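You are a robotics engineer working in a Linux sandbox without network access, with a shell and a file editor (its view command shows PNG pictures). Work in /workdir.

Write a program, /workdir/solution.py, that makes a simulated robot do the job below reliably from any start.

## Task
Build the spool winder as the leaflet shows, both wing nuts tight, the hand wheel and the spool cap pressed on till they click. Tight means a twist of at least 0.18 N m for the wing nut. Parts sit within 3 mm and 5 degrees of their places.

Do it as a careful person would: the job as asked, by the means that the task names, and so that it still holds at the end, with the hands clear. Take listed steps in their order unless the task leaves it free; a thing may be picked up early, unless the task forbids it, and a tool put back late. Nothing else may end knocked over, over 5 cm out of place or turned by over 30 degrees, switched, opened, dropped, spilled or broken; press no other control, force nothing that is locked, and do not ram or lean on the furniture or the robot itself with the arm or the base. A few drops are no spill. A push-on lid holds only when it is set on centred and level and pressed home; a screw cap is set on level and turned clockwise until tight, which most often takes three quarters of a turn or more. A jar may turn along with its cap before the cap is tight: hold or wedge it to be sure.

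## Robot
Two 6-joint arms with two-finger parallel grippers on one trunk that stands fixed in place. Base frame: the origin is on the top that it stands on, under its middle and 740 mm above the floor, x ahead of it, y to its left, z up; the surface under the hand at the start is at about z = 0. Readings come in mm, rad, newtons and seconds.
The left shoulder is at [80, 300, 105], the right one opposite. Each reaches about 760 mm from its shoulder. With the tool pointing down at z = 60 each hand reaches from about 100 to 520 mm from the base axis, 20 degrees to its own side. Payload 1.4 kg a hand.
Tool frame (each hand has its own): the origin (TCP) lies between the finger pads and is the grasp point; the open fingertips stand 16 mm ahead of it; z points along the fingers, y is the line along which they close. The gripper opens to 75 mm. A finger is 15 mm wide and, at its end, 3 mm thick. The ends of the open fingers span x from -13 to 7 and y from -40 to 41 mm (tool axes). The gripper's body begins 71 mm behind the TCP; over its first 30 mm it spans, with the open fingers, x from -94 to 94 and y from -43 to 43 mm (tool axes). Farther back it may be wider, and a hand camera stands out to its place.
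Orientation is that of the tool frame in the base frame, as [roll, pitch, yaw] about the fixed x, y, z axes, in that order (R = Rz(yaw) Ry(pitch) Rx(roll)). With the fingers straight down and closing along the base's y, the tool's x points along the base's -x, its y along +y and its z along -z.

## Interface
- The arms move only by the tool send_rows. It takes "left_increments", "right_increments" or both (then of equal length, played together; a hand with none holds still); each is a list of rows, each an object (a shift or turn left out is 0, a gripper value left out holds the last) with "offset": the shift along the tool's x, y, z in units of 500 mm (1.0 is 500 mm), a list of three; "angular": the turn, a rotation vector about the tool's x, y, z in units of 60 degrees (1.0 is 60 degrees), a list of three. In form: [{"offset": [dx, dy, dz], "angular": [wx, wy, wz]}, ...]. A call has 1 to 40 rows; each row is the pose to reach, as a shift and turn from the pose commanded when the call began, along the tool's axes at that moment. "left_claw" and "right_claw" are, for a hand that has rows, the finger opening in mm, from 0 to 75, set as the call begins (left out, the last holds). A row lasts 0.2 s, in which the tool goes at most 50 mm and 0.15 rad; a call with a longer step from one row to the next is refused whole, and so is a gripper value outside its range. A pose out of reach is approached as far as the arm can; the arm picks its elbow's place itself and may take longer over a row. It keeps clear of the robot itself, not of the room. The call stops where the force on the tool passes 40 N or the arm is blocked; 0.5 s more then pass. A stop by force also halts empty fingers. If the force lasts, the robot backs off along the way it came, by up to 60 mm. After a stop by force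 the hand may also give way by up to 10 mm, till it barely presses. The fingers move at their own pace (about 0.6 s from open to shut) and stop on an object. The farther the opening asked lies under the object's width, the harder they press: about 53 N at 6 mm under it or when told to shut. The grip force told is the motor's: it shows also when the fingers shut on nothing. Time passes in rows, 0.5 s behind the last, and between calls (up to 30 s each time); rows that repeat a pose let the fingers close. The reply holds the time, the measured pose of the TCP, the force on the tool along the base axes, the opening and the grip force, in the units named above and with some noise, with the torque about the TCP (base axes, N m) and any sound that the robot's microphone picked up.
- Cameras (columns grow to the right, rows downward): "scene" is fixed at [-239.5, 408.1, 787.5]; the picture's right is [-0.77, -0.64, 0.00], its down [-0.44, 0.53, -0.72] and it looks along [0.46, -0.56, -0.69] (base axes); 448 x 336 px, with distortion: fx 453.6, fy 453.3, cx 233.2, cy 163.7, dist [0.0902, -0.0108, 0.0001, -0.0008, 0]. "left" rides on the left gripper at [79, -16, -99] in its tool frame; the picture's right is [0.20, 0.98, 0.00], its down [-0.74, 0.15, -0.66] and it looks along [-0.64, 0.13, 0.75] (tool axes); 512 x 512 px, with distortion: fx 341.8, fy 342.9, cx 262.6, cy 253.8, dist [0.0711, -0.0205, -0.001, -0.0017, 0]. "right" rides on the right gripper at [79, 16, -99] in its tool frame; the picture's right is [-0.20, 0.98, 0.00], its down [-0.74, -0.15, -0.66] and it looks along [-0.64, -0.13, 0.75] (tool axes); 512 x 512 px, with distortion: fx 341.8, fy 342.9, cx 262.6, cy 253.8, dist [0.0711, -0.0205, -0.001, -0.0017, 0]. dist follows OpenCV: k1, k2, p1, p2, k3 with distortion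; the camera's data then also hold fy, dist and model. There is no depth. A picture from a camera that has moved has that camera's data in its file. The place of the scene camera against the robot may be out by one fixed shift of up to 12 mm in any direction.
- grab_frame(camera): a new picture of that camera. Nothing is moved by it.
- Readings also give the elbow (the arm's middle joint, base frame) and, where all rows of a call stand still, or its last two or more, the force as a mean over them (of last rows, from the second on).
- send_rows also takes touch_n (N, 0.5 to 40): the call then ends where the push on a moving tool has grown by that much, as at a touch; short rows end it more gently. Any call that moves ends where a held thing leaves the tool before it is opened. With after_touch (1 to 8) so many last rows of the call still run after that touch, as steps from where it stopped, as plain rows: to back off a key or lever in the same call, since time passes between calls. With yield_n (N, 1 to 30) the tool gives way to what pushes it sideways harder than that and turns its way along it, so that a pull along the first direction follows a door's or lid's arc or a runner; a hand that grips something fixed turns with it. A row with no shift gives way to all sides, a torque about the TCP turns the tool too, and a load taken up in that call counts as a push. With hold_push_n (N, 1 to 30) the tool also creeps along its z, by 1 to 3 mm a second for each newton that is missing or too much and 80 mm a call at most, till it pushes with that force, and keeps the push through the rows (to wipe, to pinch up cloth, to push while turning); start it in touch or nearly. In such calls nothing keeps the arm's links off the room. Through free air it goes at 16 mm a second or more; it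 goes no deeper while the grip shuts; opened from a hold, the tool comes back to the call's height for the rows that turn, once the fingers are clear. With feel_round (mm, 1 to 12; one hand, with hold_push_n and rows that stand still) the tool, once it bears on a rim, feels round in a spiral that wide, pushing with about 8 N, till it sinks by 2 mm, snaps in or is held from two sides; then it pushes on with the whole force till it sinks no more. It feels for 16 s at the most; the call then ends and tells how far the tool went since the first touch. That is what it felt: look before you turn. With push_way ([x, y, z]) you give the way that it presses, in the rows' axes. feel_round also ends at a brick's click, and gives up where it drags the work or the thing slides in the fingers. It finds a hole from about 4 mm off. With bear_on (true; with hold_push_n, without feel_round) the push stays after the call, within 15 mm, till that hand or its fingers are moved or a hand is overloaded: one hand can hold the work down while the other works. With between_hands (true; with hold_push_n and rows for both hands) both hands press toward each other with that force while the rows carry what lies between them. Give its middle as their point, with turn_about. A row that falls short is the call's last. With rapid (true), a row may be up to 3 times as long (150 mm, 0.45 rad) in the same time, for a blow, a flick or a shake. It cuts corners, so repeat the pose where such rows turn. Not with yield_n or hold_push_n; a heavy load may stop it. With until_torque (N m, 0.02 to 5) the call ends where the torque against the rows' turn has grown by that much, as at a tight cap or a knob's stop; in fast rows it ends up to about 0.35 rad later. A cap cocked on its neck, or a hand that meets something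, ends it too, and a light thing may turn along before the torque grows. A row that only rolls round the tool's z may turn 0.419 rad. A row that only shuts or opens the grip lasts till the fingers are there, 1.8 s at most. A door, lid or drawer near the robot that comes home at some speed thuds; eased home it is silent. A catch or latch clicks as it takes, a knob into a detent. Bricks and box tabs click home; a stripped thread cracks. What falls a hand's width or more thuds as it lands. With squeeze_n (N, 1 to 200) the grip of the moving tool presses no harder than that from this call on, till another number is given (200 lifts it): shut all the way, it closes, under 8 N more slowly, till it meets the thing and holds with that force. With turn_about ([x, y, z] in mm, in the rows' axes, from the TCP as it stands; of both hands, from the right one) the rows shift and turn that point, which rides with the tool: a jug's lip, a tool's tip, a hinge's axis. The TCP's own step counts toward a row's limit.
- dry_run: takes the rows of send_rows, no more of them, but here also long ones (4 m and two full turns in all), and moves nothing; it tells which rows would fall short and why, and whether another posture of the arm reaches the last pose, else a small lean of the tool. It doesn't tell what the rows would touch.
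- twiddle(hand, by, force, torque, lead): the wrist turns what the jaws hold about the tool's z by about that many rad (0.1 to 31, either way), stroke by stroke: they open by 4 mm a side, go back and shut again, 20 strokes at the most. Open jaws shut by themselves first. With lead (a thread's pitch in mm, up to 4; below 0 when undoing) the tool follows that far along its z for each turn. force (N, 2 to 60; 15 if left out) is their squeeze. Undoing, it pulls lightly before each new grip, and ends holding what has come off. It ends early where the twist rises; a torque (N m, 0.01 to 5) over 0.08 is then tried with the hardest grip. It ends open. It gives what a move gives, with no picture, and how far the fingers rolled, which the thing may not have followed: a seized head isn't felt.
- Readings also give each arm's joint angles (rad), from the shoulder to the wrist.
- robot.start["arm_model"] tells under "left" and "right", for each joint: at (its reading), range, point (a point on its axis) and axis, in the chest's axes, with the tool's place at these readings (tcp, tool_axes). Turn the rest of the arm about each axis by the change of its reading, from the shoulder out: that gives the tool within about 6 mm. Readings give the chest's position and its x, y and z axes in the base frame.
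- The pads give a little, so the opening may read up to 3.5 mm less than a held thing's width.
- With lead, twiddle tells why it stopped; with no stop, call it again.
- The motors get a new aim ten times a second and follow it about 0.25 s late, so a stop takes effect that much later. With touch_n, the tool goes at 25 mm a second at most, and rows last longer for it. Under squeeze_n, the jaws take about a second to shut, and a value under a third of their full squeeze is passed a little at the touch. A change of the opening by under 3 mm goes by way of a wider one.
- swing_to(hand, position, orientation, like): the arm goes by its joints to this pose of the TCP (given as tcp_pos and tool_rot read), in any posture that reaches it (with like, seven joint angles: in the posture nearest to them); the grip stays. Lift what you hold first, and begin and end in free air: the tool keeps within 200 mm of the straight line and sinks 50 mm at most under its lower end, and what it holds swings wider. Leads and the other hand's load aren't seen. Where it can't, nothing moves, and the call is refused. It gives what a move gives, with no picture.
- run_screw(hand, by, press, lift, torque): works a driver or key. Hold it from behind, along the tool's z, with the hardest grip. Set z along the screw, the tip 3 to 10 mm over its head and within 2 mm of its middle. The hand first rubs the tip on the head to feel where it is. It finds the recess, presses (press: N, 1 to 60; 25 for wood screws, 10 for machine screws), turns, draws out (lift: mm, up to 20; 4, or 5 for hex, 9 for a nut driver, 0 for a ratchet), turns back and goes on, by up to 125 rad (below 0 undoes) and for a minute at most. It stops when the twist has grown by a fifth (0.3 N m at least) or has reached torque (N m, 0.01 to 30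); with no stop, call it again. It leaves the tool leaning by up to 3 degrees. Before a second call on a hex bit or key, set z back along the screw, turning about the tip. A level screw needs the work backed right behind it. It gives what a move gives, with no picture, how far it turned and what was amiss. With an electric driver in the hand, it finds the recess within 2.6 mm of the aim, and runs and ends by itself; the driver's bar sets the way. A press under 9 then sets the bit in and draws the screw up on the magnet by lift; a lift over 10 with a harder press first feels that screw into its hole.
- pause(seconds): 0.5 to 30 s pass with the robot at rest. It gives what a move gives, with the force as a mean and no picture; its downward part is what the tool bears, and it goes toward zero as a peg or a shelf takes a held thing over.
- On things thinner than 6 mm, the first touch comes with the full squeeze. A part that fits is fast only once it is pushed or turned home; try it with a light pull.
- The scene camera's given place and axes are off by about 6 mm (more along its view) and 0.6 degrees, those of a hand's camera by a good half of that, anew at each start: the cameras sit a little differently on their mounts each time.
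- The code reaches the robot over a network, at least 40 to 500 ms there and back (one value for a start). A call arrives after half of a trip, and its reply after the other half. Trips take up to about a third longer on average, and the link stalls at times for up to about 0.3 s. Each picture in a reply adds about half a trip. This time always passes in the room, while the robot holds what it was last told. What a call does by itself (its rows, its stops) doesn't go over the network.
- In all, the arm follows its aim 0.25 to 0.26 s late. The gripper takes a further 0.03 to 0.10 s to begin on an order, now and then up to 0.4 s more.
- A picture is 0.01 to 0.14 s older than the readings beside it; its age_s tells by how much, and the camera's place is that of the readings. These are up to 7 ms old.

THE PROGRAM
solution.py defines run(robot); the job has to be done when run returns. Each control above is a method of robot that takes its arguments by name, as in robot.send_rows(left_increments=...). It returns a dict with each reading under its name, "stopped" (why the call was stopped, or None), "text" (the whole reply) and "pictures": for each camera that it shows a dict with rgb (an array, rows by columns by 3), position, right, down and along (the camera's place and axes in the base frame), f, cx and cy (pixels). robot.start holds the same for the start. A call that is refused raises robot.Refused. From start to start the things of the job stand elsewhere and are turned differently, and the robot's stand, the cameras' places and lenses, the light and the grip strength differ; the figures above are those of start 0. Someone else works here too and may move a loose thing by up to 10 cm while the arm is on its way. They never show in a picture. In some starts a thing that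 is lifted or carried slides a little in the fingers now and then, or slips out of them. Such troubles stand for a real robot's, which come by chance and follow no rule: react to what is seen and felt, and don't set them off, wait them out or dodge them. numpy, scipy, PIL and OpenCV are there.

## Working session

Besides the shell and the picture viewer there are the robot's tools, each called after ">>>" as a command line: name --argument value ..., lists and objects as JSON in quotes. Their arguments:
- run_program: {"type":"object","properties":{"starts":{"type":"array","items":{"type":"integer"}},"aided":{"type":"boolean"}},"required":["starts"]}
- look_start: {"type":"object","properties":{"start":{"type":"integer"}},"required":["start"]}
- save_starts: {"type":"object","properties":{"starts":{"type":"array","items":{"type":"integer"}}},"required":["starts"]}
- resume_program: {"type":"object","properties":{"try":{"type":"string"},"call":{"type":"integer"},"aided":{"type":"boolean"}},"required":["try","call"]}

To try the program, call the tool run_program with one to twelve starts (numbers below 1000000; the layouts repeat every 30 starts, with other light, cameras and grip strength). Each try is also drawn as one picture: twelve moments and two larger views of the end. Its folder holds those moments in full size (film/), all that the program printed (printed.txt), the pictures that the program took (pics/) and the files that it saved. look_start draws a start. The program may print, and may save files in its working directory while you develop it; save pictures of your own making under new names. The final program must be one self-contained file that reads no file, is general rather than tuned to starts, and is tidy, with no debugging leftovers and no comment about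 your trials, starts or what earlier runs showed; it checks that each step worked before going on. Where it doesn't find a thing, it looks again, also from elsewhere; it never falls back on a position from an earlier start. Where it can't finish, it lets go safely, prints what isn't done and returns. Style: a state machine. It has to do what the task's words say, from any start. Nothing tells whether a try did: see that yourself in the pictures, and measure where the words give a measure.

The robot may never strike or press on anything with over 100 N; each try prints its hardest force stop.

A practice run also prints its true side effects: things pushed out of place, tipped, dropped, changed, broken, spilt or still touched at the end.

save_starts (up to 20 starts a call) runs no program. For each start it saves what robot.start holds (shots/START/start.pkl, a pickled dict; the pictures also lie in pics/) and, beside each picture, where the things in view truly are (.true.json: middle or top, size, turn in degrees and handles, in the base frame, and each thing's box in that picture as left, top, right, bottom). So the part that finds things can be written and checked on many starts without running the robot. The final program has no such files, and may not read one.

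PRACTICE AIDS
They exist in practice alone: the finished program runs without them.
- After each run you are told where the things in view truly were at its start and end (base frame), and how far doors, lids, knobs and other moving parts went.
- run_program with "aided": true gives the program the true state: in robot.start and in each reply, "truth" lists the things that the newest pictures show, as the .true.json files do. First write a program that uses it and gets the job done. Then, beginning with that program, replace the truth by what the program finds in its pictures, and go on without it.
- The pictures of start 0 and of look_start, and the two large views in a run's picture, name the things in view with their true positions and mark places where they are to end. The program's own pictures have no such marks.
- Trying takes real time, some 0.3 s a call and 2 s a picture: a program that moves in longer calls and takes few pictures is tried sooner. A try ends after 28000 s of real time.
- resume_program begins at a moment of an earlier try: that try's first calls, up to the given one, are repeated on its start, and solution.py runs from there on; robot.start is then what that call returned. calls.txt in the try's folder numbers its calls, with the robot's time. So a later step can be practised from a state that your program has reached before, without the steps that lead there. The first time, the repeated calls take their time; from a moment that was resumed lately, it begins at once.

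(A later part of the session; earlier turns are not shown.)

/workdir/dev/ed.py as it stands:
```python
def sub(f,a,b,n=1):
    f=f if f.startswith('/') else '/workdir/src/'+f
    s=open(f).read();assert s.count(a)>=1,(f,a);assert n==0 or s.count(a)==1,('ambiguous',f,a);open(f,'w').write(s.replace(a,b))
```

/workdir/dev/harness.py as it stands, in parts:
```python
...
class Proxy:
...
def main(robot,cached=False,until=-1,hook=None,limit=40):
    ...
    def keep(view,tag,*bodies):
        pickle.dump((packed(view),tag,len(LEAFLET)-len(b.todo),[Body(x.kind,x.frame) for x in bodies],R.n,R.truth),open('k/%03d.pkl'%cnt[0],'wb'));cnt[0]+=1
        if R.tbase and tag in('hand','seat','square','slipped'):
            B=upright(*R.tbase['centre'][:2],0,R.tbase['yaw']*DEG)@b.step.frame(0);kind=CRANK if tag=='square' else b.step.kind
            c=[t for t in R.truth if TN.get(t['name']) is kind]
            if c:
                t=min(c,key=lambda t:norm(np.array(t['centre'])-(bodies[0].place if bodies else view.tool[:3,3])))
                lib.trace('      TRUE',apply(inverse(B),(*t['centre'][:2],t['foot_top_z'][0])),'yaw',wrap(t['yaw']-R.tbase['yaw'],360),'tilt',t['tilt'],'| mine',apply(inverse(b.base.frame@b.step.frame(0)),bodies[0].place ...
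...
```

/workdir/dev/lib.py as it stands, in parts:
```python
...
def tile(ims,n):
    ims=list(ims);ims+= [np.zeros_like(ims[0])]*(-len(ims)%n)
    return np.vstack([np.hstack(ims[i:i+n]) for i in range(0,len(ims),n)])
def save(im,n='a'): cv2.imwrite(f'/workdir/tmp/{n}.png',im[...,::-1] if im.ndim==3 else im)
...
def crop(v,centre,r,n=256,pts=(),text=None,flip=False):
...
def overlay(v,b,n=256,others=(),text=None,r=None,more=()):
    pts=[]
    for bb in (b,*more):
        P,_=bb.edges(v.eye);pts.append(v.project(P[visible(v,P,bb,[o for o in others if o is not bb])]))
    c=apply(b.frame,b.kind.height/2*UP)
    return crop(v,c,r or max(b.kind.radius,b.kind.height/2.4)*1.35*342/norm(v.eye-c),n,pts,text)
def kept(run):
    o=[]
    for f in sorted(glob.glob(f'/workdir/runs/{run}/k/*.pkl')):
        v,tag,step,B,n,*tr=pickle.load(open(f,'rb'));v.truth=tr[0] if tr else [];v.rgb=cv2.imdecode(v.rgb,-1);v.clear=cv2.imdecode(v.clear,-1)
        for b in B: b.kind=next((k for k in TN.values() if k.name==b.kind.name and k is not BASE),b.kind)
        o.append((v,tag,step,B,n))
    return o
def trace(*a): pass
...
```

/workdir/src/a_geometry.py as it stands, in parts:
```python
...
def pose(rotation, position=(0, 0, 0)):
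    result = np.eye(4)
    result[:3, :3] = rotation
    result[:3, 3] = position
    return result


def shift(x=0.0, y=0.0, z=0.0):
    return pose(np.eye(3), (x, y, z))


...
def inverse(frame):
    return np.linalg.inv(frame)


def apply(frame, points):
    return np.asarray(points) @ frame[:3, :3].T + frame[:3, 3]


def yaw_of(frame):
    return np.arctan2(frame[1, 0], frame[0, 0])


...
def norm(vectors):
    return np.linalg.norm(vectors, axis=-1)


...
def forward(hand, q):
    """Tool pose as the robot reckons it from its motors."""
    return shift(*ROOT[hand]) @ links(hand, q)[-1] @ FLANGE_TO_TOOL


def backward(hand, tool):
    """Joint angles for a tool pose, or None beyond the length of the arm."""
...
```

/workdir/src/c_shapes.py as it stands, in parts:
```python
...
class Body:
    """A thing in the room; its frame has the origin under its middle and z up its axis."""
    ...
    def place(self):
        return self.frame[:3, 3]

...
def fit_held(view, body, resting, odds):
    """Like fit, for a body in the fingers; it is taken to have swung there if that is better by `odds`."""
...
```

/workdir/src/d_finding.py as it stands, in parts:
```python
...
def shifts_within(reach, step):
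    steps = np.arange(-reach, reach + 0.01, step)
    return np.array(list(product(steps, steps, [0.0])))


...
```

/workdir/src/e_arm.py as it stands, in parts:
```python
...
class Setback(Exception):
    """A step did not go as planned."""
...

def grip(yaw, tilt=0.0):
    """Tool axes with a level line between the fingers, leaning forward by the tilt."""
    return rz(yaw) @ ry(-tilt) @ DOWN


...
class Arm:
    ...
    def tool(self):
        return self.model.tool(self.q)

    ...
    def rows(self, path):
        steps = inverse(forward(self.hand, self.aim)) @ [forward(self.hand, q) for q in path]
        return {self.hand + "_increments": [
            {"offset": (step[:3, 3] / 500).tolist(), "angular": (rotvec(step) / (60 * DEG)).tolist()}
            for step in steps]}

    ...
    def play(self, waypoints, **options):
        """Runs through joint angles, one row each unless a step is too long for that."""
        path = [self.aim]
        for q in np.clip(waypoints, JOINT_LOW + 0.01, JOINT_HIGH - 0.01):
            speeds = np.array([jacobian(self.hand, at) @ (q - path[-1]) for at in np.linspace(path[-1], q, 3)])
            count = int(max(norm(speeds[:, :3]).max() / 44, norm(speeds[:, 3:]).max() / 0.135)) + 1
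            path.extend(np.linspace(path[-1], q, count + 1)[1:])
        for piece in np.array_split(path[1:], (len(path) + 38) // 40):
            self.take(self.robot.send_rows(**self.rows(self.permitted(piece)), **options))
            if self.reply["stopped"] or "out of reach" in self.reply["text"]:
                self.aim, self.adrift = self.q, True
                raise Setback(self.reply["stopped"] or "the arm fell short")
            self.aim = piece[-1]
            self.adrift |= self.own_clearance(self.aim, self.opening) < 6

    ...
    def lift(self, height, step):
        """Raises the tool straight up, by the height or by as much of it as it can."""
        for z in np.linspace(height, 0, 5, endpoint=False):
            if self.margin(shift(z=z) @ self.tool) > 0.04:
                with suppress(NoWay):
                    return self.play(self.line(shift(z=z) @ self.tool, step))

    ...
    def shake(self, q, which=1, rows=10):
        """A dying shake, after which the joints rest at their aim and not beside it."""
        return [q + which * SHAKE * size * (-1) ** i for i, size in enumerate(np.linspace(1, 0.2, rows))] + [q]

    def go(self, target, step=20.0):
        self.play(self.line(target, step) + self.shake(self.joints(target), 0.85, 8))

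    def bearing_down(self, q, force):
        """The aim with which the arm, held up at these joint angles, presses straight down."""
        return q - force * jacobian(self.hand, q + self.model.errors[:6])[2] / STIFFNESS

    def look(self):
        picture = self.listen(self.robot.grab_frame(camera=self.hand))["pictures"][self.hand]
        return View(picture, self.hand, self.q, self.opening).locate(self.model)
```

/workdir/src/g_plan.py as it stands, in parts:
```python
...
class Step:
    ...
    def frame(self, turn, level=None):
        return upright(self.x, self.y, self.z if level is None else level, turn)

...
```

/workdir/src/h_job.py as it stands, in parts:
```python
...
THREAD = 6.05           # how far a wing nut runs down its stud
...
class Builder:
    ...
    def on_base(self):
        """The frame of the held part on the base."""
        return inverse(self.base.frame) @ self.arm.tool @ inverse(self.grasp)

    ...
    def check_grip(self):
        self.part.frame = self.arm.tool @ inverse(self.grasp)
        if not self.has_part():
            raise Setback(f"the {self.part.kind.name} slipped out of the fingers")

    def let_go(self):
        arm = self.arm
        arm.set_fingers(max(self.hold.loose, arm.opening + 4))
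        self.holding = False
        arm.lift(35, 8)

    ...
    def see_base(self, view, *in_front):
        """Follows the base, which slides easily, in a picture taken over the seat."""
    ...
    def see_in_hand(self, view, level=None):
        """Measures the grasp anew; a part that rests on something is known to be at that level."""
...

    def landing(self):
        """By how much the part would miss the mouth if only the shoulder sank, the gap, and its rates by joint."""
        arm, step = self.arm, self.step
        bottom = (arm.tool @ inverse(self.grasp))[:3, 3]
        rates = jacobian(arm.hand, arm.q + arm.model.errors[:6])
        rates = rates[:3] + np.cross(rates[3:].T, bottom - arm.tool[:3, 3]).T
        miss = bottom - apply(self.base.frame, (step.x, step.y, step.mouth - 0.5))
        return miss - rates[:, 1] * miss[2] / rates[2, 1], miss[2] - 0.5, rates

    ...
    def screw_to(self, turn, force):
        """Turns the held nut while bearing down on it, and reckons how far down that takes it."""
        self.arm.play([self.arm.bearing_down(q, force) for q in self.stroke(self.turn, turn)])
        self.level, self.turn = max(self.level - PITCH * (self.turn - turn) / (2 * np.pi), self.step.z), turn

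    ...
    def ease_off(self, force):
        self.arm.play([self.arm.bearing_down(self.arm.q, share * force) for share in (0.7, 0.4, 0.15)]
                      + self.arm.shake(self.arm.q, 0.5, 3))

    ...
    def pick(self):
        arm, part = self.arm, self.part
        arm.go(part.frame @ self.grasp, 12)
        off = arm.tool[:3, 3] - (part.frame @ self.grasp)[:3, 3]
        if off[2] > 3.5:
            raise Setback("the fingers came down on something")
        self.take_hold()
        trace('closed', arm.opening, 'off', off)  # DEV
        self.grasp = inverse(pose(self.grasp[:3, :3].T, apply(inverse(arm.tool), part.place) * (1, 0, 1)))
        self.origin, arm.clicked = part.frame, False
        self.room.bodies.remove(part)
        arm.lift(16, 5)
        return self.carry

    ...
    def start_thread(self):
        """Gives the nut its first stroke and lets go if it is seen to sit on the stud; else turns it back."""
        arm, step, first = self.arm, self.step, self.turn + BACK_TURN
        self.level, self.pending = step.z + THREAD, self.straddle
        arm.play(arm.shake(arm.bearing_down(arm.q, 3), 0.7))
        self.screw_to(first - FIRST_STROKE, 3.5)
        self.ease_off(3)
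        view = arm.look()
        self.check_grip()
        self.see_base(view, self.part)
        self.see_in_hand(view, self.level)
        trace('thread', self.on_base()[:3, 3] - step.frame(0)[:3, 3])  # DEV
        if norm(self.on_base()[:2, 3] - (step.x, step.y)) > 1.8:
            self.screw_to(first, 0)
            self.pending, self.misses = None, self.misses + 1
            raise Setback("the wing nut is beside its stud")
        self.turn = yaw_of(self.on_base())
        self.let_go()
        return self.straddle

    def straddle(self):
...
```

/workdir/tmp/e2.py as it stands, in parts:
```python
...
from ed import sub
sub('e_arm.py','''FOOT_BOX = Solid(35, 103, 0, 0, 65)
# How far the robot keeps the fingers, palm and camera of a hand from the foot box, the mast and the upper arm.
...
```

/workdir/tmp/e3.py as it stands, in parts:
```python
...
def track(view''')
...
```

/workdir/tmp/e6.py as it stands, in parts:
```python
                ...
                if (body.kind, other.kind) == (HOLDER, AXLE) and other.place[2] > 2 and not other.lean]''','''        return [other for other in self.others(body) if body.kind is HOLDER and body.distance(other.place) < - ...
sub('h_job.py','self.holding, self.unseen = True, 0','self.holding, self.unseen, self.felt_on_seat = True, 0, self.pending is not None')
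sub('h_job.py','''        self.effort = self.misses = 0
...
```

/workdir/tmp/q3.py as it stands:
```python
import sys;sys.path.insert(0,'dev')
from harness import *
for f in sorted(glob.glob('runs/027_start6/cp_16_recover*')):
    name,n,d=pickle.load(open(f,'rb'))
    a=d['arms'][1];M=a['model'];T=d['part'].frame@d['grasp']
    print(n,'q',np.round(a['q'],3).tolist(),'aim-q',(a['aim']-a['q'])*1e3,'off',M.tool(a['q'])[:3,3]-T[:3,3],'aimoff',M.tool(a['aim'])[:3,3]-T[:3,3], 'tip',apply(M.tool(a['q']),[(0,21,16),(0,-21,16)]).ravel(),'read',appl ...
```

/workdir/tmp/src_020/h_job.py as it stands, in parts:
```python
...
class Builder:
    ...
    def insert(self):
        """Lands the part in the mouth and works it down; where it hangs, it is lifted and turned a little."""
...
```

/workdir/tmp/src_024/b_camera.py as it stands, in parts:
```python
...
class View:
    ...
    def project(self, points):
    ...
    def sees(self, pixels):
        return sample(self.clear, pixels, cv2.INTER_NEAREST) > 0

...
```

```bash
cd /workdir; cat > solution.py <<'E'
import sys; sys.path.insert(0,'/workdir/dev')
import harness
from lib import *
import lib
def hook(b,st):
    a=b.arm;T0=forward(a.hand,a.q);P=lib.trace
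    def dry(T):
        t=a.robot.dry_run(**a.rows([backward(a.hand,T)]))['text']
        return [l[:230] for l in t.split('\n') if 'short' in l or 'reach' in l]
    P('start',T0[:3,3],forward(a.hand,a.aim)[:3,3],a.reply['right_force'])
    lib.keep(a.look(),'x')
    for d in [(0,0,-2),(0,0,-5),(0,0,-8),(0,0,-12),(0,0,-20),(-4,3,0),(-8,6,0),(-12,9,0),(-8,6,10),(20,0,-12),(60,0,-12),(120,0,-12),(0,-40,-12),(0,-100,-12)]:
        P(d,dry(shift(*d)@T0))
    for d in [(0,0,5),(-3,2,5),(-6,4,3),(-6,4,0),(-3,2,-3),(8,-6,-4)]:
        try: q=backward(a.hand,shift(*d)@T0);a.play(a.shake(q,0.6,5))
        except Setback as e: P('E',e)
        P('move',d,forward(a.hand,a.q)[:3,3]-T0[:3,3],(a.aim-a.q)*1e3,a.reply['right_force'])
        lib.keep(a.look(),'x')
    return None
def run(robot): harness.main(robot,hook=hook,limit=70)
E
```

```text
(no output)
```

>>> resume_program --try "027_start6" --call 650 --aided true

```text
start 6: the program ran to its end; ended at 1537 s after 33 calls; force stops 0; side effects: none; picture: runs/028_start6/film.png
truly, at the start (base frame, mm): winder base middle [341.0, -338.0, 23.0], turned -84.0 degrees; crank gear middle [338.0, -87.0, 18.0], turned 67.0 degrees; small idler gear middle [238.0, -191.0, 8.0], turned 14.0 degrees; large idler gear middle [190.0, -38.0, 8.0], turned 93.0 degrees; spindle gear middle [417.0, -118.0, 33.0], turned -17.0 degrees; winder pillar middle [333.0, 35.0, 8.0], turned 4.0 degrees; winder bridge middle [474.0, -380.0, 4.0], turned -87.0 degrees; spool collar middle [475.0, -610.0, 4.0], turned 31.0 degrees; empty sample spool middle [91.0, -466.0, 13.0], turned 62.0 degrees; guide post middle [373.0, -672.0, 32.0], turned 91.0 degrees; guide roller middle [211.0, -355.0, 7.0], turned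 47.0 degrees; wing nut middle [467.0, -185.0, 8.0], turned -90.0 degrees; wing nut middle [358.0, -9.0, 8.0], turned -57.0 degrees; hand wheel middle [390.0, -600.0, 21.0], turned -137.0 degrees; spool cap middle [122.0, -361.0, 7.0], turned 79.0 degrees; control board middle [363.0, 350.0, 31.0], turned -90.0 degrees
truly, at the end (base frame, mm): winder base middle [342.0, -338.0, 23.0], turned -85.0 degrees; crank gear middle [355.0, -281.0, 32.0], turned 29.0 degrees; large idler gear middle [361.0, -355.0, 22.0], turned -29.0 degrees; winder bridge middle [360.0, -337.0, 34.0], turned -85.0 degrees; empty sample spool middle [364.0, -388.0, 59.0], turned 157.0 degrees; guide post middle [373.0, -672.0, 32.0], turned 91.0 degrees; wing nut middle [351.0, -237.0, 46.0], turned -148.0 degrees; hand wheel middle [355.0, -281.0, 61.0], turned -150.0 degrees; spool cap middle [122.0, -361.0, 7.0], turned 79.0 degrees; extruder driver middle [325.0, 500.0, 11.0], turned -70.0 degrees; axle holder middle [272.0, -583.0, 7.0], turned -92.0 degrees; board fan middle [410.0, 510.0, 5.0], turned -80.0 degrees; control board middle [363.0, 350.0, 31.0], turned -90.0 degrees; terminal block middle [255.0, 199.0, 17.0], turned -90.0 degrees; terminal block middle [255.0, 163.0, 17.0], turned -90.0 degrees; parts holder middle [255.0, 135.0, 7.0], turned -90.0 degrees
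left 3
```

```bash
cd /workdir; cut -c1-330 runs/028_start6/out.txt
```

```text
 650  1509 resumed /workdir/runs/027_start6/cp_16_recover_c650_t1509.4.pkl 0.0
 650  1509 start [ 124.21 -378.69   12.91] [ 121.09 -376.94    8.34] [2.6, -1.6, 5.7]
 652  1509 (0, 0, -2) ['every row is in reach']
 653  1509 (0, 0, -5) ['every row is in reach']
 654  1509 (0, 0, -8) ['every row is in reach']
 655  1509 (0, 0, -12) ['every row is in reach']
 656  1509 (0, 0, -20) ["right hand would fall short: row 1 (row 1: the arm would meet the robot's body; short by 16.0 mm and 0.017 rad; no clear posture reaches the last pose from here; it does with the tool turned by [-0.035, 0.244, 0.105] rad about the"]
 657  1509 (-4, 3, 0) ["right hand would fall short: row 1 (row 1: the arm would meet the robot's body; short by 5.0 mm and 0.017 rad; no clear posture reaches the last pose from here; it does with the tool turned by [-0.035, 0.244, 0.105] rad about the "]
 658  1509 (-8, 6, 0) ["right hand would fall short: row 1 (row 1: the arm would meet the robot's body; short by 8.0 mm and 0.017 rad; no clear posture reaches the last pose from here; it does with the tool turned by [-0.035, 0.244, 0.105] rad about the "]
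 659  1509 (-12, 9, 0) ["right hand would fall short: row 1 (row 1: the arm would meet the robot's body; short by 12.0 mm and 0.017 rad; no clear posture reaches the last pose from here; it does with the tool turned by [-0.035, 0.244, 0.105] rad about the"]
 660  1509 (-8, 6, 10) ["right hand would fall short: row 1 (row 1: the arm would meet the robot's body; short by 16.0 mm and 0.017 rad; no clear posture reaches the last pose from here; it does with the tool turned by [-0.035, 0.244, 0.105] rad about the"]
 661  1509 (20, 0, -12) ['every row is in reach']
 662  1509 (60, 0, -12) ['every row is in reach']
 663  1509 (120, 0, -12) ['every row is in reach']
 664  1509 (0, -40, -12) ['every row is in reach']
 665  1509 (0, -100, -12) ['every row is in reach']
 667  1519 move (0, 0, 5) [-0.95  1.43  5.12] [-2.06 -0.43 -4.2  -1.16  2.59  1.85] [0.1, -0.4, -0.7]
 670  1523 move (-3, 2, 5) [-2.47  2.57  5.55] [-2.16 -5.81  4.52 -5.87  3.63  0.65] [0.6, -1.1, -0.1]
 672  1523   permitted ['2, 4 '] 6
 673  1526 move (-6, 4, 3) [-3.17  2.61  5.13] [ -3.04 -12.31  20.35 -17.15   1.52  -2.52] [0.6, -0.7, 0.0]
 676  1529 move (-6, 4, 0) [-3.99  2.33  3.89] [ -8.42  -9.06  21.14 -25.    -7.07  -6.55] [0.9, 0.0, 0.5]
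 679  1533 move (-3, 2, -3) [-4.1   1.91  3.27] [ -5.29  -5.84  15.89 -36.68  -9.66  -7.86] [0.2, -0.2, 1.5]
 682  1536 move (8, -6, -4) [ 5.24 -4.65  3.68] [ -7.62  -1.75  10.92 -42.37 -11.22  -9.52] [-0.9, 1.0, 0.6]
 683  1536 END todo 3 cpu 2 wall 22
```

```bash
cd /workdir; cat > tmp/q4.py <<'E'
import sys;sys.path.insert(0,'dev')
from lib import *
ims=[]
for run,P,n0,n1 in (('027_start13',(152,-73,18),146,330),('027_start3',(311,-127,20),300,460)):
    K=[k for k in kept(run) if n0<=k[4]<=n1]
    K=[k for k in K if k[0].sees(k[0].project(np.array([P],float)))[0]]
    K=sorted(K,key=lambda k:norm(k[0].eye-P))[:10]
    print([(k[4],k[1],round(norm(k[0].eye-P))) for k in K])
    ims+=[crop(k[0],P,45*342/norm(k[0].eye-P),300,text=f'{k[1]} {k[4]}') for k in K]+[np.zeros((300,300,3),'u1')]*(10-len(K))
save(tile(ims,5))
E
python3 tmp/q4.py
```

```text
[(155, 'seat', 143), (164, 'seat', 156), (173, 'seat', 166), (193, 'search', 245), (197, 'search', 282), (242, 'search', 382)]
[(314, 'seat', 167), (302, 'seat', 167), (324, 'search', 263), (328, 'search', 267), (332, 'search', 270), (336, 'search', 321), (353, 'search', 326), (426, 'search', 339), (442, 'search', 343), (381, 'search', 370)]
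```

View /workdir/tmp/a.png

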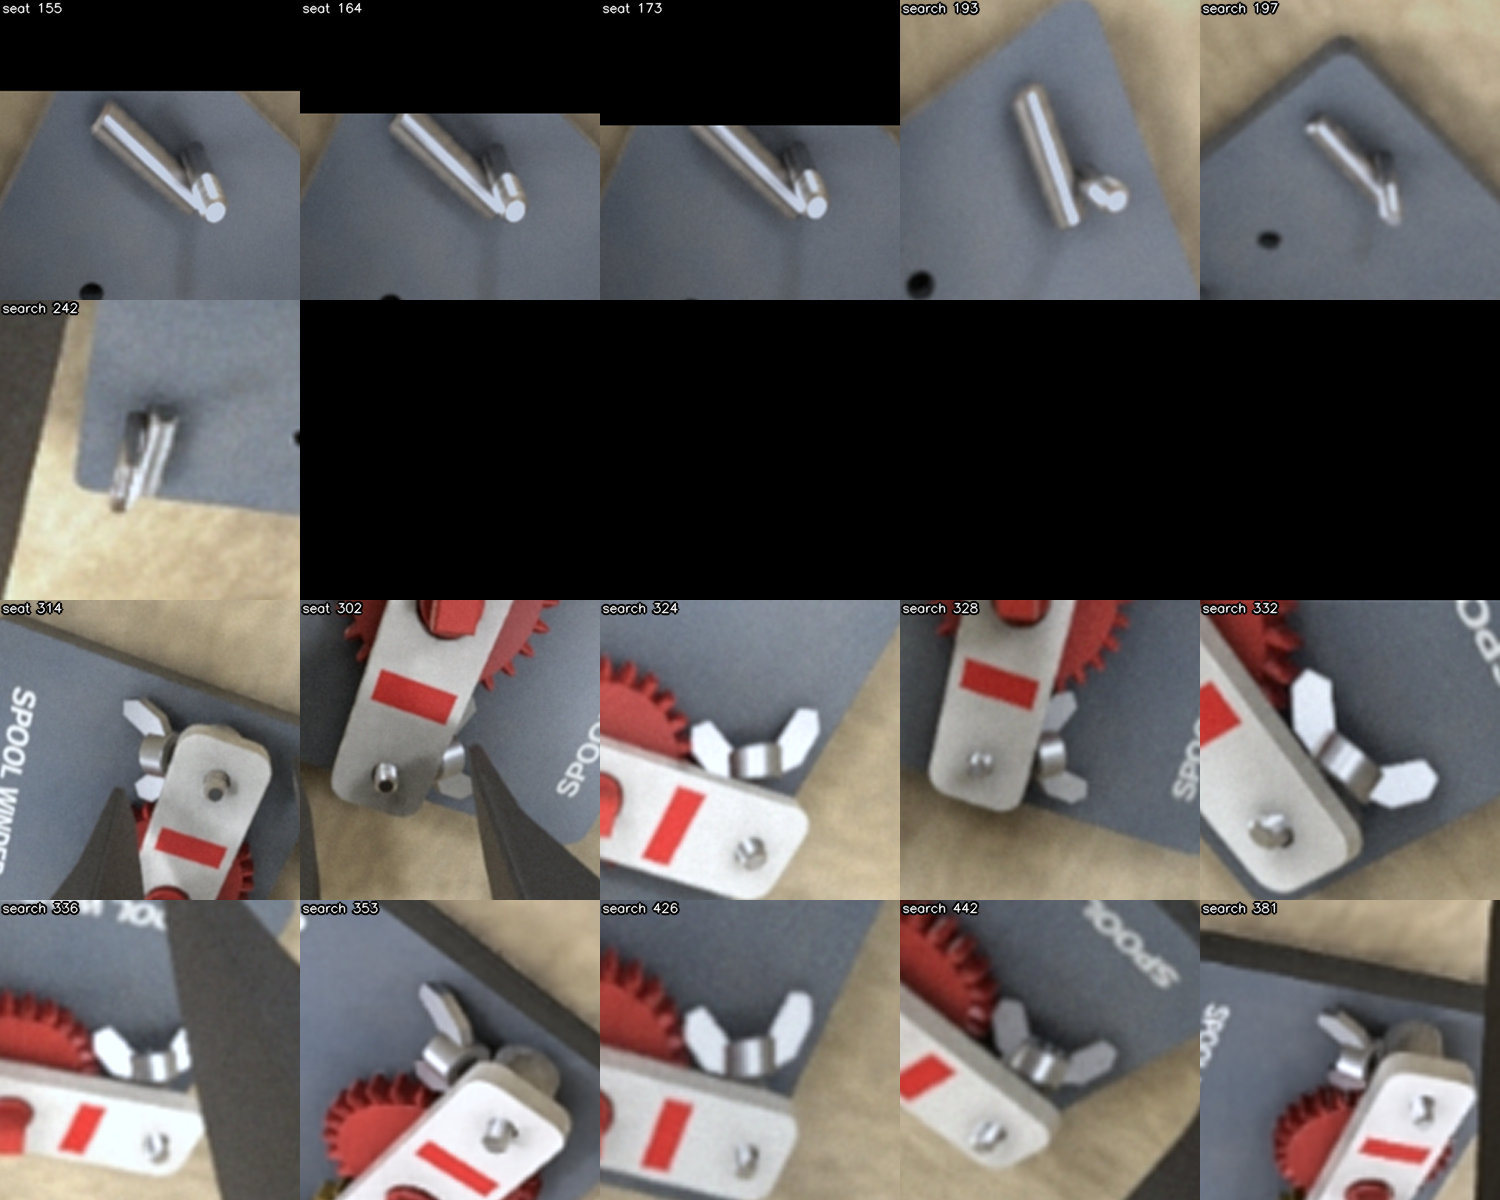

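```bash
cd /workdir; cat > tmp/q5.py <<'E'
import sys;sys.path.insert(0,'dev')
from lib import *
for run in sorted(glob.glob('runs/027_start*')+glob.glob('runs/02[34]_start*')):
    K=kept(run[5:]);base=None
    for v,tag,step,B,n in K:
        if tag=='seat': base=B[1]
        if tag=='hand' and B[0].kind is NUT and base and abs(B[0].place[2]-44)<2:
            st=LEAFLET[step];nut=B[0]
            f,sh=track(v,base,apply(base.frame,(st.x,st.y,0)),[nut])
            nut.frame=shift(z=44.0-(inverse(f)@nut.frame)[2,3])@nut.frame
            g,s2=fit_held(v,nut,True,.3)
            axes=rz(yaw_of(v.tool@pose(rz(np.pi/2)))-np.pi/2)
            print(run[5:],n,'tilt',round(np.degrees(np.arcsin(-v.tool[2,0]))),(g[:3,3]-apply(f,(st.x,st.y,44)))@axes,'bz %.2f'%f[2,3],round(sh,2),round(s2,2))
E
python3 tmp/q5.py
```

```text
024_start0 267 tilt 19 [-0.94 -0.12  0.  ] bz 0.27 0.47 0.53
024_start0 408 tilt 10 [ 0.32  0.3  -0.  ] bz -0.12 0.77 0.7
024_start10 262 tilt 26 [ 1.07 -0.6   0.01] bz -0.01 0.48 0.7
024_start10 387 tilt 10 [ 0.23 -0.64 -0.  ] bz 0.23 0.72 0.67
024_start11 282 tilt 19 [-0.42  0.23 -0.  ] bz 0.15 0.44 0.68
024_start11 413 tilt 11 [ 0.52  0.22 -0.  ] bz 0.20 0.79 0.79
024_start2 289 tilt 10 [-0.41  0.05 -0.  ] bz 0.01 0.53 0.64
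024_start2 431 tilt 10 [ 0.21  0.26 -0.  ] bz -0.22 0.84 0.74
024_start3 291 tilt 27 [-1.13  1.06  0.  ] bz 0.42 0.47 0.79
024_start6 333 tilt 10 [0.33 0.61 0.  ] bz -0.19 0.45 0.65
024_start6 465 tilt 10 [ 0.04  0.2  -0.  ] bz 0.40 0.9 0.66
024_start7 280 tilt 18 [-1.58 -1.01  0.01] bz 0.57 0.41 0.58
024_start7 414 tilt -10 [-0.07 -0.16  0.  ] bz -0.33 0.76 0.79
024_start8 258 tilt 10 [-0.76 -0.34 -0.  ] bz 0.79 0.53 0.7
024_start8 408 tilt 33 [0.17 0.3  0.  ] bz 1.00 0.77 0.67
024_start9 342 tilt 18 [0.12 0.42 0.  ] bz -0.03 0.67 0.5
024_start9 530 tilt 33 [ 0.84  0.28 -0.  ] bz -0.51 0.64 0.55
027_start10 277 tilt 19 [ 0.41 -0.    0.01] bz 0.60 0.45 0.76
027_start10 399 tilt 10 [ 0.35 -0.37 -0.  ] bz 0.08 0.74 0.61
027_start11 263 tilt 18 [-0.47  0.17 -0.01] bz 0.11 0.46 0.68
027_start11 389 tilt 10 [ 0.23  0.3  -0.  ] bz 0.10 0.73 0.64
027_start12 353 tilt 10 [-0.3  -0.79  0.  ] bz 1.00 0.57 0.74
027_start12 491 tilt 18 [ 0.58 -0.51  0.  ] bz 1.56 0.74 0.62
027_start15 584 tilt 10 [-0.22 -0.49 -0.  ] bz 0.63 0.62 0.67
027_start15 718 tilt 19 [ 0.39 -0.12  0.  ] bz 1.05 0.88 0.74
027_start17 340 tilt 10 [-0.22  0.18 -0.  ] bz -0.14 0.48 0.65
027_start17 462 tilt 18 [-0.23  0.31  0.  ] bz -0.26 0.85 0.57
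027_start19 377 tilt 10 [-0.19  0.2  -0.  ] bz 0.08 0.49 0.72
027_start19 527 tilt 18 [-0.34  0.25 -0.  ] bz -0.20 0.67 0.67
027_start20 374 tilt 11 [-0.16 -0.12 -0.  ] bz 0.29 0.52 0.7
027_start20 523 tilt 10 [-0.28 -0.2  -0.  ] bz -0.01 0.74 0.66
027_start23 375 tilt 18 [0.61 0.31 0.  ] bz 0.38 0.45 0.73
027_start23 542 tilt 10 [-0.09  0.54 -0.  ] bz 1.00 0.68 0.55
027_start3 278 tilt 18 [-2.16 -0.95 -0.  ] bz 0.24 0.47 0.81
027_start3 1035 tilt 10 [ 1.6  -0.37  0.  ] bz -0.41 0.83 0.79
027_start3 1056 tilt 11 [ 1.74 -0.46  0.  ] bz -0.44 0.82 0.83
027_start4 288 tilt 18 [-0.96 -0.11 -0.  ] bz 0.04 0.44 0.54
027_start4 463 tilt 10 [-0.01  0.33 -0.  ] bz 0.12 0.77 0.66
027_start6 294 tilt 11 [0.16 0.56 0.  ] bz -0.03 0.48 0.69
027_start6 419 tilt 11 [ 0.17  0.44 -0.  ] bz -0.02 0.63 0.72
```

```bash
cd /workdir; cp -r src tmp/src_027; cat > tmp/ed1.py <<'E'
import sys;sys.path.insert(0,'dev')
from ed import sub
sub('h_job.py','''        """Gives the nut its first stroke and lets go if it is seen to sit on the stud; else turns it back."""
        arm, step, first = self.arm, self.step, self.turn + BACK_TURN
        self.level, self.pending = step.z + THREAD, self.straddle
        arm.play(arm.shake(arm.bearing_down(arm.q, 3), 0.7))
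        self.screw_to(first - FIRST_STROKE, 3.5)
        self.ease_off(3)
        view = arm.look()
        self.check_grip()
        self.see_base(view, self.part)
        self.see_in_hand(view, self.level)
        trace('thread', self.on_base()[:3, 3] - step.frame(0)[:3, 3])  # DEV
        if norm(self.on_base()[:2, 3] - (step.x, step.y)) > 1.8:
            self.screw_to(first, 0)
            self.pending, self.misses = None, self.misses + 1
            raise Setback("the wing nut is beside its stud")
        self.turn = yaw_of(self.on_base())
        self.let_go()
        return self.straddle
''','''        """Gives the nut its first stroke, and lets go if it is seen to sit on its stud both before and after."""
        arm, step, first = self.arm, self.step, self.turn + BACK_TURN
        arm.play(arm.shake(arm.bearing_down(arm.q, 3), 0.7))
        if self.on_stud(step.mouth - 0.4):
            self.level, self.pending = step.z + THREAD, self.straddle
            self.screw_to(first - FIRST_STROKE, 3.5)
            self.ease_off(3)
            if self.on_stud(step.mouth - 0.75):
                self.turn = yaw_of(self.on_base())
                self.let_go()
                return self.straddle
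            self.screw_to(first, 0)
        self.pending, self.misses = None, self.misses + 1
        raise Setback("the wing nut is beside its stud")
''')
sub('h_job.py','''    def landing(self):
''','''    def on_stud(self, level):
        """Whether the held nut, which rests at about this level, is seen to be centred on its stud."""
        view = self.arm.look()
        self.check_grip()
        self.see_base(view, self.part)
        self.see_in_hand(view, level)
        trace('thread', self.on_base()[:3, 3] - self.step.frame(0)[:3, 3])  # DEV
        return norm(self.on_base()[:2, 3] - (self.step.x, self.step.y)) < 1.3 + 0.1 * self.misses

    def landing(self):
''')
sub('h_job.py','''        arm, part = self.arm, self.part
        arm.go(part.frame @ self.grasp, 12)
        off = arm.tool[:3, 3] - (part.frame @ self.grasp)[:3, 3]
        if off[2] > 3.5:
            raise Setback("the fingers came down on something")
''','''        """Takes the part. Close to its own body the robot may stop the hand short; it then goes down there."""
        arm, part, target = self.arm, self.part, self.part.frame @ self.grasp
        with suppress(FellShort):
            arm.go(target, 12)
        if arm.adrift or arm.tool[2, 3] > target[2, 3] + 3.5:
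            trace('   short', arm.tool[:3, 3] - target[:3, 3], arm.adrift)  # DEV
            arm.aim, arm.adrift = arm.q, True
            arm.lift(max(target[2, 3] - arm.tool[2, 3], -7), 2)
        off = arm.tool[:3, 3] - target[:3, 3]
        if off[2] > 3.5 or norm(off) > 7:
            raise Setback("the fingers came down on something")
''')
sub('e_arm.py','''def grip(yaw''','''class FellShort(Setback):
    """The robot did not take the hand all the way."""


def grip(yaw''')
sub('e_arm.py','''raise Setback(self.reply["stopped"] or "the arm fell short")''','''raise Setback(self.reply["stopped"]) if self.reply["stopped"] else FellShort("the arm fell short")''')
E
python3 tmp/ed1.py; cat > solution.py <<'E'
import sys; sys.path.insert(0,'/workdir/dev')
import harness
def hook(b,st):
    if not hasattr(b,'once'): b.once=1;b.failed=[];b.setbacks=0;b.effort=0
    if b.setbacks>5: raise SystemExit('setbacks')
    return st
def run(robot): harness.main(robot,hook=hook,limit=8,until=2)
E
python3 -c "
import sys;sys.path.insert(0,'dev');import lib"; grep -h closed runs/027*/out.txt | sed 's/.*off \[//; s/\]//' | awk '{r=sqrt($1*$1+$2*$2); print r,$3}' | sort -n | tail -8
```

```text
1.93313 -1.54
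1.94654 -1.42
1.9638 -1.09
2.01777 -0.94
2.06155 -1.07
2.16086 -1.85
2.3288 0.81
2.72837 -0.14
```

>>> resume_program --try "027_start6" --call 650 --aided true

```text
start 6: the program ran to its end; ended at 2128 s after 344 calls; force stops 0; side effects: none; picture: runs/029_start6/film.png
truly, at the start (base frame, mm): winder base middle [341.0, -338.0, 23.0], turned -84.0 degrees; crank gear middle [338.0, -87.0, 18.0], turned 67.0 degrees; small idler gear middle [238.0, -191.0, 8.0], turned 14.0 degrees; large idler gear middle [190.0, -38.0, 8.0], turned 93.0 degrees; spindle gear middle [417.0, -118.0, 33.0], turned -17.0 degrees; winder pillar middle [333.0, 35.0, 8.0], turned 4.0 degrees; winder bridge middle [474.0, -380.0, 4.0], turned -87.0 degrees; spool collar middle [475.0, -610.0, 4.0], turned 31.0 degrees; empty sample spool middle [91.0, -466.0, 13.0], turned 62.0 degrees; guide post middle [373.0, -672.0, 32.0], turned 91.0 degrees; guide roller middle [211.0, -355.0, 7.0], turned 47.0 degrees; wing nut middle [467.0, -185.0, 8.0], turned -90.0 degrees; wing nut middle [358.0, -9.0, 8.0], turned -57.0 degrees; hand wheel middle [390.0, -600.0, 21.0], turned -137.0 degrees; spool cap middle [122.0, -361.0, 7.0], turned 79.0 degrees; control board middle [363.0, 350.0, 31.0], turned -90.0 degrees
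truly, at the end (base frame, mm): winder base middle [342.0, -338.0, 23.0], turned -85.0 degrees; crank gear middle [355.0, -281.0, 32.0], turned 29.0 degrees; winder bridge middle [360.0, -337.0, 34.0], turned -85.0 degrees; empty sample spool middle [364.0, -388.0, 59.0], turned 157.0 degrees; guide post middle [373.0, -672.0, 32.0], turned 91.0 degrees; wing nut middle [351.0, -237.0, 46.0], turned -148.0 degrees; wing nut middle [368.0, -437.0, 46.0], turned 171.0 degrees; hand wheel middle [355.0, -281.0, 61.0], turned -150.0 degrees; axis driver middle [260.0, 500.0, 11.0], turned -82.0 degrees; spool winder leaflet middle [606.0, -320.0, 133.0], turned -90.0 degrees; axis driver middle [265.0, 610.0, 11.0], turned -104.0 degrees; extruder driver middle [325.0, 500.0, 11.0], turned -70.0 degrees; axis driver middle [320.0, 555.0, 11.0], turned -90.0 degrees; axle holder middle [272.0, -583.0, 7.0], turned -92.0 degrees; board fan middle [410.0, 510.0, 5.0], turned -80.0 degrees; control board middle [363.0, 350.0, 31.0], turned -90.0 degrees
pick: the fingers came down on something
pick: the fingers came down on something
pick: the fingers missed the spool cap
approach: the spool cap is not where it was
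search: the spool cap is nowhere to be seen
left 3
```

```bash
cd /workdir; cut -c1-200 runs/029_start6/out.txt | head -70
```

```text
 650  1509 resumed /workdir/runs/028_start6/cp_16_recover_c650_t1509.4.pkl 0.0
 661  1522 == spool cap right [ 124.14 -363.49   -0.  ] lean 0 cost 33.4 tilt -42 -42 turn -5 FERRY [ 200. -450.]
 668  1538 seen spool cap [-0.24 -1.3  -0.  ] turn 0.0 0.81
 670  1543    short [ 1.53 -2.37  4.27] True
 672  1545 SETBACK pick the fingers came down on something
 687  1558 == spool cap right [ 123.9  -364.78   -0.  ] lean 0 cost 38.6 tilt -42 -42 turn -20 FERRY [ 200. -450.]
 694  1573 seen spool cap [ 0.34  0.81 -0.  ] turn 0.0 0.91
 696  1578    short [ 2.25 -2.08  5.48] True
 701  1581 SETBACK pick the fingers came down on something
 714  1595 == spool cap right [ 124.25 -363.97   -0.  ] lean 0 cost 53.9 tilt -42 -42 turn -5 FERRY [ 200. -450.]
 721  1608 seen spool cap [-0.31 -0.73 -0.  ] turn 0.0 0.83
 723  1613    short [ 2.43 -3.63  3.67] True
 727  1617 SETBACK pick the fingers missed the spool cap
 744  1631 == spool cap right [ 123.93 -364.7    -0.  ] lean 0 cost 59.4 tilt -42 -42 turn -20 FERRY [ 200. -450.]
 749  1645 seen spool cap [ 3.76 -3.03 -0.  ] turn 0.0 0.11
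 749  1645 SETBACK approach the spool cap is not where it was
 899  1926 SETBACK search the spool cap is nowhere to be seen
 994  2128 ABORT wall limit
 994  2128 END todo 3 cpu 49 wall 480
```

```bash
cd /workdir; sed -i 's/027_start6/029_start6/' tmp/q3.py; python3 tmp/q3.py; cat > tmp/q2.py <<'E'
import sys;sys.path.insert(0,'dev')
from lib import *
K=[k for k in kept('029_start6')][:10]
ims=[]
for v,tag,step,B,n in K:
    ims.append(crop(v,(256,256),256,384,text=f'{tag} {n}'))
    print(n,[(t['centre'],t['tilt']) for t in v.truth if t['name']=='spool cap'])
save(tile(ims,5))
E
python3 tmp/q2.py
```

```text
650 q [-0.66, 0.308, 2.294, 1.185, 1.681, -0.103] aim-q [ -3.06  15.14  15.2  -19.39  -0.05  -5.56] off [ 2.91 -1.66  4.49] aimoff [ 0.03 -0.02 -0.05] tip [ 140.93 -348.96    9.45  119.89 -385.31    9.67] read [ 125.85 -355.91   -0.33  105.31 -392.53    0.74]
672 q [-0.845, 0.323, 2.276, 1.19, 1.634, -0.049] aim-q [ -1.49  22.84  11.97 -21.79  -1.23  -0.21] off [ 1.34 -2.32  3.52] aimoff [-0.24 -0.4  -2.14] tip [ 142.72 -355.02    8.48  113.14 -384.84    8.7 ] read [ 125.7  -363.     -1.38   96.52 -393.2    -0.51]
701 q [-0.662, 0.316, 2.289, 1.19, 1.687, -0.107] aim-q [  0.54  16.62   6.77 -13.55  -0.81   0.32] off [ 2.25 -2.35  4.79] aimoff [ 1.22 -1.28  1.12] tip [ 140.15 -350.1     9.82  119.3  -386.56   10.08] read [ 124.94 -356.98   -0.01  104.59 -393.7     1.13]
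727 q [-0.848, 0.33, 2.271, 1.199, 1.635, -0.049] aim-q [  0.92  14.17  12.   -31.02  -2.88  -2.07] off [ 0.81 -2.6   4.61] aimoff [ 0.89 -1.92 -2.18] tip [ 142.16 -355.14    9.67  112.54 -384.92    9.9 ] read [ 124.98 -362.99   -0.27   95.76 -393.14    0.61]
749 q [-0.645, 0.337, 2.078, 1.384, 1.67, -0.094] aim-q [-1.97 -5.69 -0.34  4.56 -0.23 -2.3 ] off [ 33.27 -18.91  40.49] aimoff [ 32.78 -18.93  41.96] tip [ 170.94 -367.32   45.65  149.96 -403.7    45.71] read [ 156.26 -374.19   35.44  135.78 -410.85   36.31]
899 q [0.436, -0.23, 1.906, 1.464, 1.571, -0.0] aim-q [ 0.48 -3.61  5.25 -0.73 -0.51  0.31] off [ 73.88 132.11 139.53] aimoff [ 72.83 131.8  138.95] tip [ 200.33 -221.12  140.9   217.73 -259.34  140.41] read [ 201.72 -210.95  139.58  219.47 -249.01  139.6 ]
668 [([122.0, -361.0, 7.0], 0)]
694 [([122.0, -361.0, 7.0], 0)]
721 [([122.0, -361.0, 7.0], 0)]
749 [([106.0, -347.0, 7.0], 0)]
765 [([106.0, -347.0, 7.0], 0)]
769 []
773 [([106.0, -347.0, 7.0], 0)]
777 []
782 []
786 []
```

View /workdir/tmp/a.png

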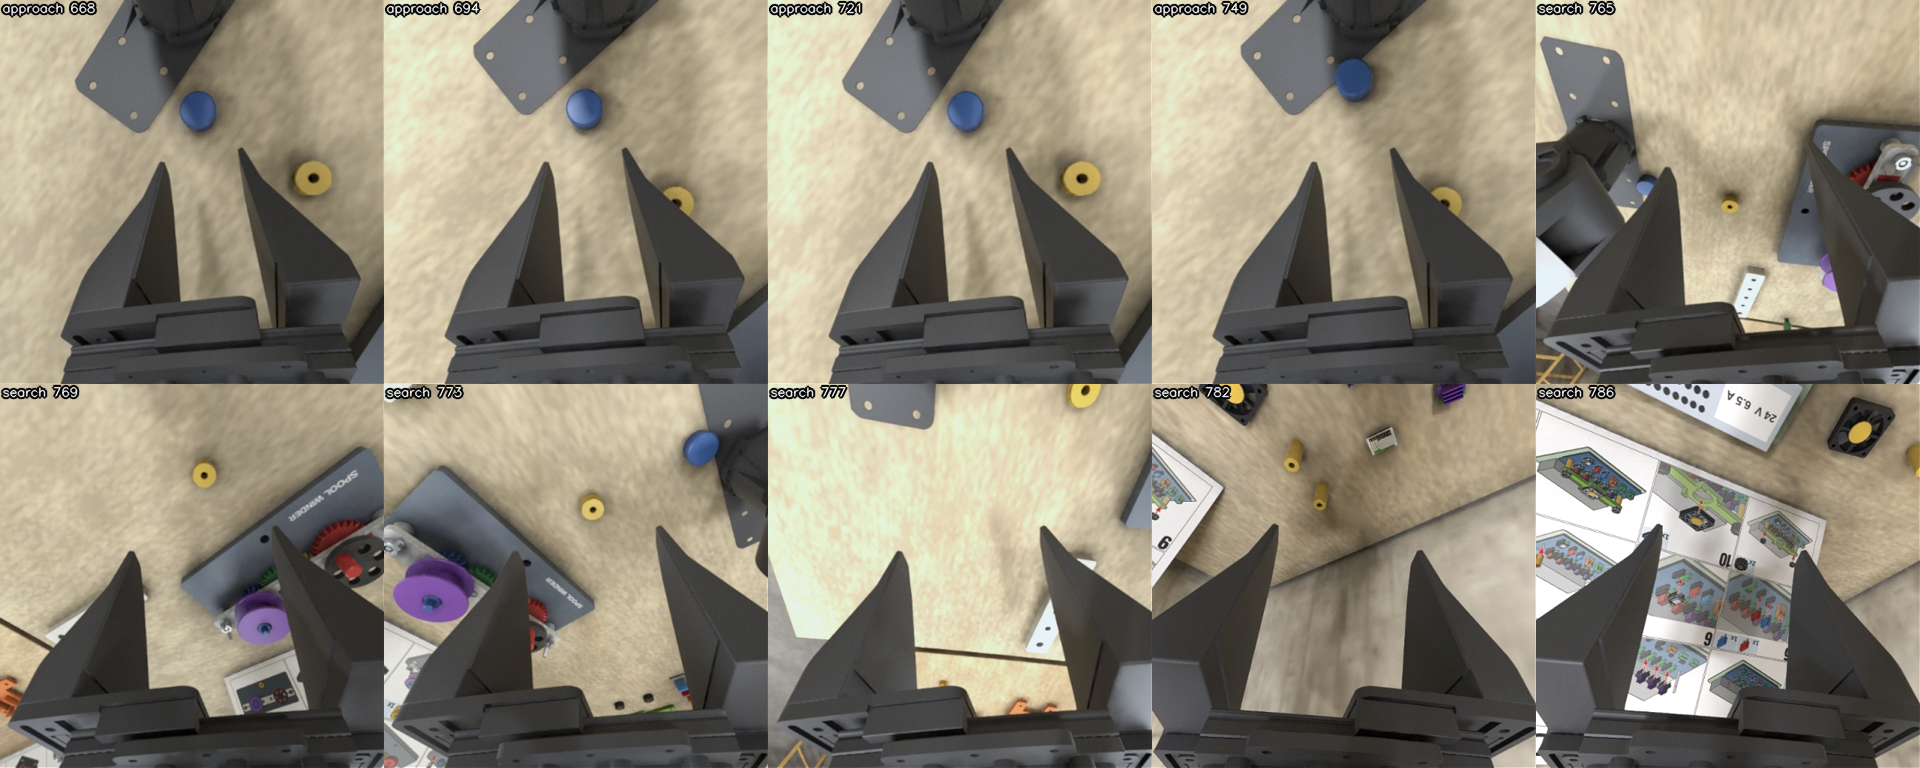

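```bash
cd /workdir; cat > tmp/q6.py <<'E'
import sys;sys.path.insert(0,'dev')
from lib import *
ims=[]
for run in ('028_start6','029_start6','027_start6','027_start10','027_start20'):
  for v,tag,step,B,n in kept(run):
    if step!=16 or tag not in('x','approach'): continue
    b=B[0] if B else Body(CAP,shift(124,-363.5,0))
    best=max((fit(v,Body(CAP,shift(*(v.eye-b.place)*dz/(v.eye[2]))@b.frame),(3,3,3,0,0,0),search=shifts_within(4,.5)) for dz in (-6,-3,0,3,6)),key=lambda r:r[1])
    best=fit(v,Body(CAP,best[0]),(5,5,5,0,0,0))
    print(run,n,'tilt',round(np.degrees(np.arcsin(-v.tool[2,0]))),best[0][:3,3],round(best[1],2),'tip',apply(v.tool,(0,0,16)))
    if run=='028_start6': ims.append(overlay(v,Body(CAP,best[0]),384,text=f'{n}',r=110))
save(tile(ims,4))
E
python3 tmp/q6.py
```

```text
028_start6 651 tilt -41 [ 122.58 -363.95   -3.55] 0.93 tip [ 130.41 -367.14    9.56]
028_start6 668 tilt -42 [ 122.72 -363.54   -3.07] 0.94 tip [ 129.41 -365.73   14.81]
028_start6 671 tilt -42 [ 122.93 -363.86   -2.88] 1.0 tip [ 127.92 -364.59   15.26]
028_start6 674 tilt -42 [ 123.03 -363.83   -3.03] 1.0 tip [ 127.22 -364.58   14.86]
028_start6 677 tilt -42 [ 122.99 -363.96   -3.38] 1.0 tip [ 126.28 -365.08   13.66]
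028_start6 680 tilt -43 [ 122.99 -363.81   -3.44] 0.9 tip [ 126.26 -365.55   13.27]
028_start6 683 tilt -43 [ 123.05 -363.62   -3.75] 0.89 tip [ 135.55 -372.16   13.85]
029_start6 668 tilt -42 [ 123.4  -364.46   -1.63] 0.89 tip [ 153.76 -393.25   46.75]
029_start6 694 tilt -42 [ 123.31 -363.71   -2.64] 0.99 tip [ 160.38 -386.16   46.68]
029_start6 721 tilt -42 [ 123.38 -364.33   -1.86] 0.9 tip [ 153.66 -393.01   45.51]
029_start6 749 tilt -42 [ 133.49 -369.89    5.44] 0.1 tip [ 160.45 -385.51   45.68]
027_start6 614 tilt -42 [ 123.29 -364.42   -1.89] 0.93 tip [ 150.66 -389.4    46.32]
027_start6 648 tilt -42 [ 123.35 -363.27   -2.32] 1.0 tip [ 159.39 -381.7    46.65]
027_start6 668 tilt -42 [ 123.45 -364.47   -1.64] 0.83 tip [ 153.97 -393.9    46.02]
027_start6 694 tilt -42 [ 123.28 -363.61   -2.34] 0.98 tip [ 159.45 -385.41   46.23]
027_start6 716 tilt -42 [ 123.19 -365.03   -1.88] 0.89 tip [ 144.89 -399.85   45.64]
027_start6 743 tilt -17 [ 121.78 -361.56    0.14] 0.97 tip [ 134.87 -364.2    46.14]
027_start6 751 tilt -42 [ 123.41 -363.59   -2.31] 0.98 tip [ 157.82 -382.7    46.23]
027_start6 771 tilt -42 [ 123.25 -365.09   -1.79] 0.81 tip [ 144.94 -400.32   46.32]
027_start6 799 tilt -17 [ 121.95 -361.63    0.8 ] 0.93 tip [ 133.4  -363.27   46.71]
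027_start6 807 tilt -42 [ 123.49 -363.58   -2.32] 0.98 tip [ 158.88 -382.71   46.19]
027_start10 591 tilt -17 [ 137.44 -319.82   -0.57] 1.0 tip [ 143.09 -326.28   46.65]
027_start20 710 tilt -36 [ 136.04 -352.34   -2.24] 0.76 tip [ 148.6  -374.67   48.81]
027_start20 726 tilt 10 [ 198.7  -248.02   -1.11] 0.96 tip [ 202.42 -249.52   48.25]
```

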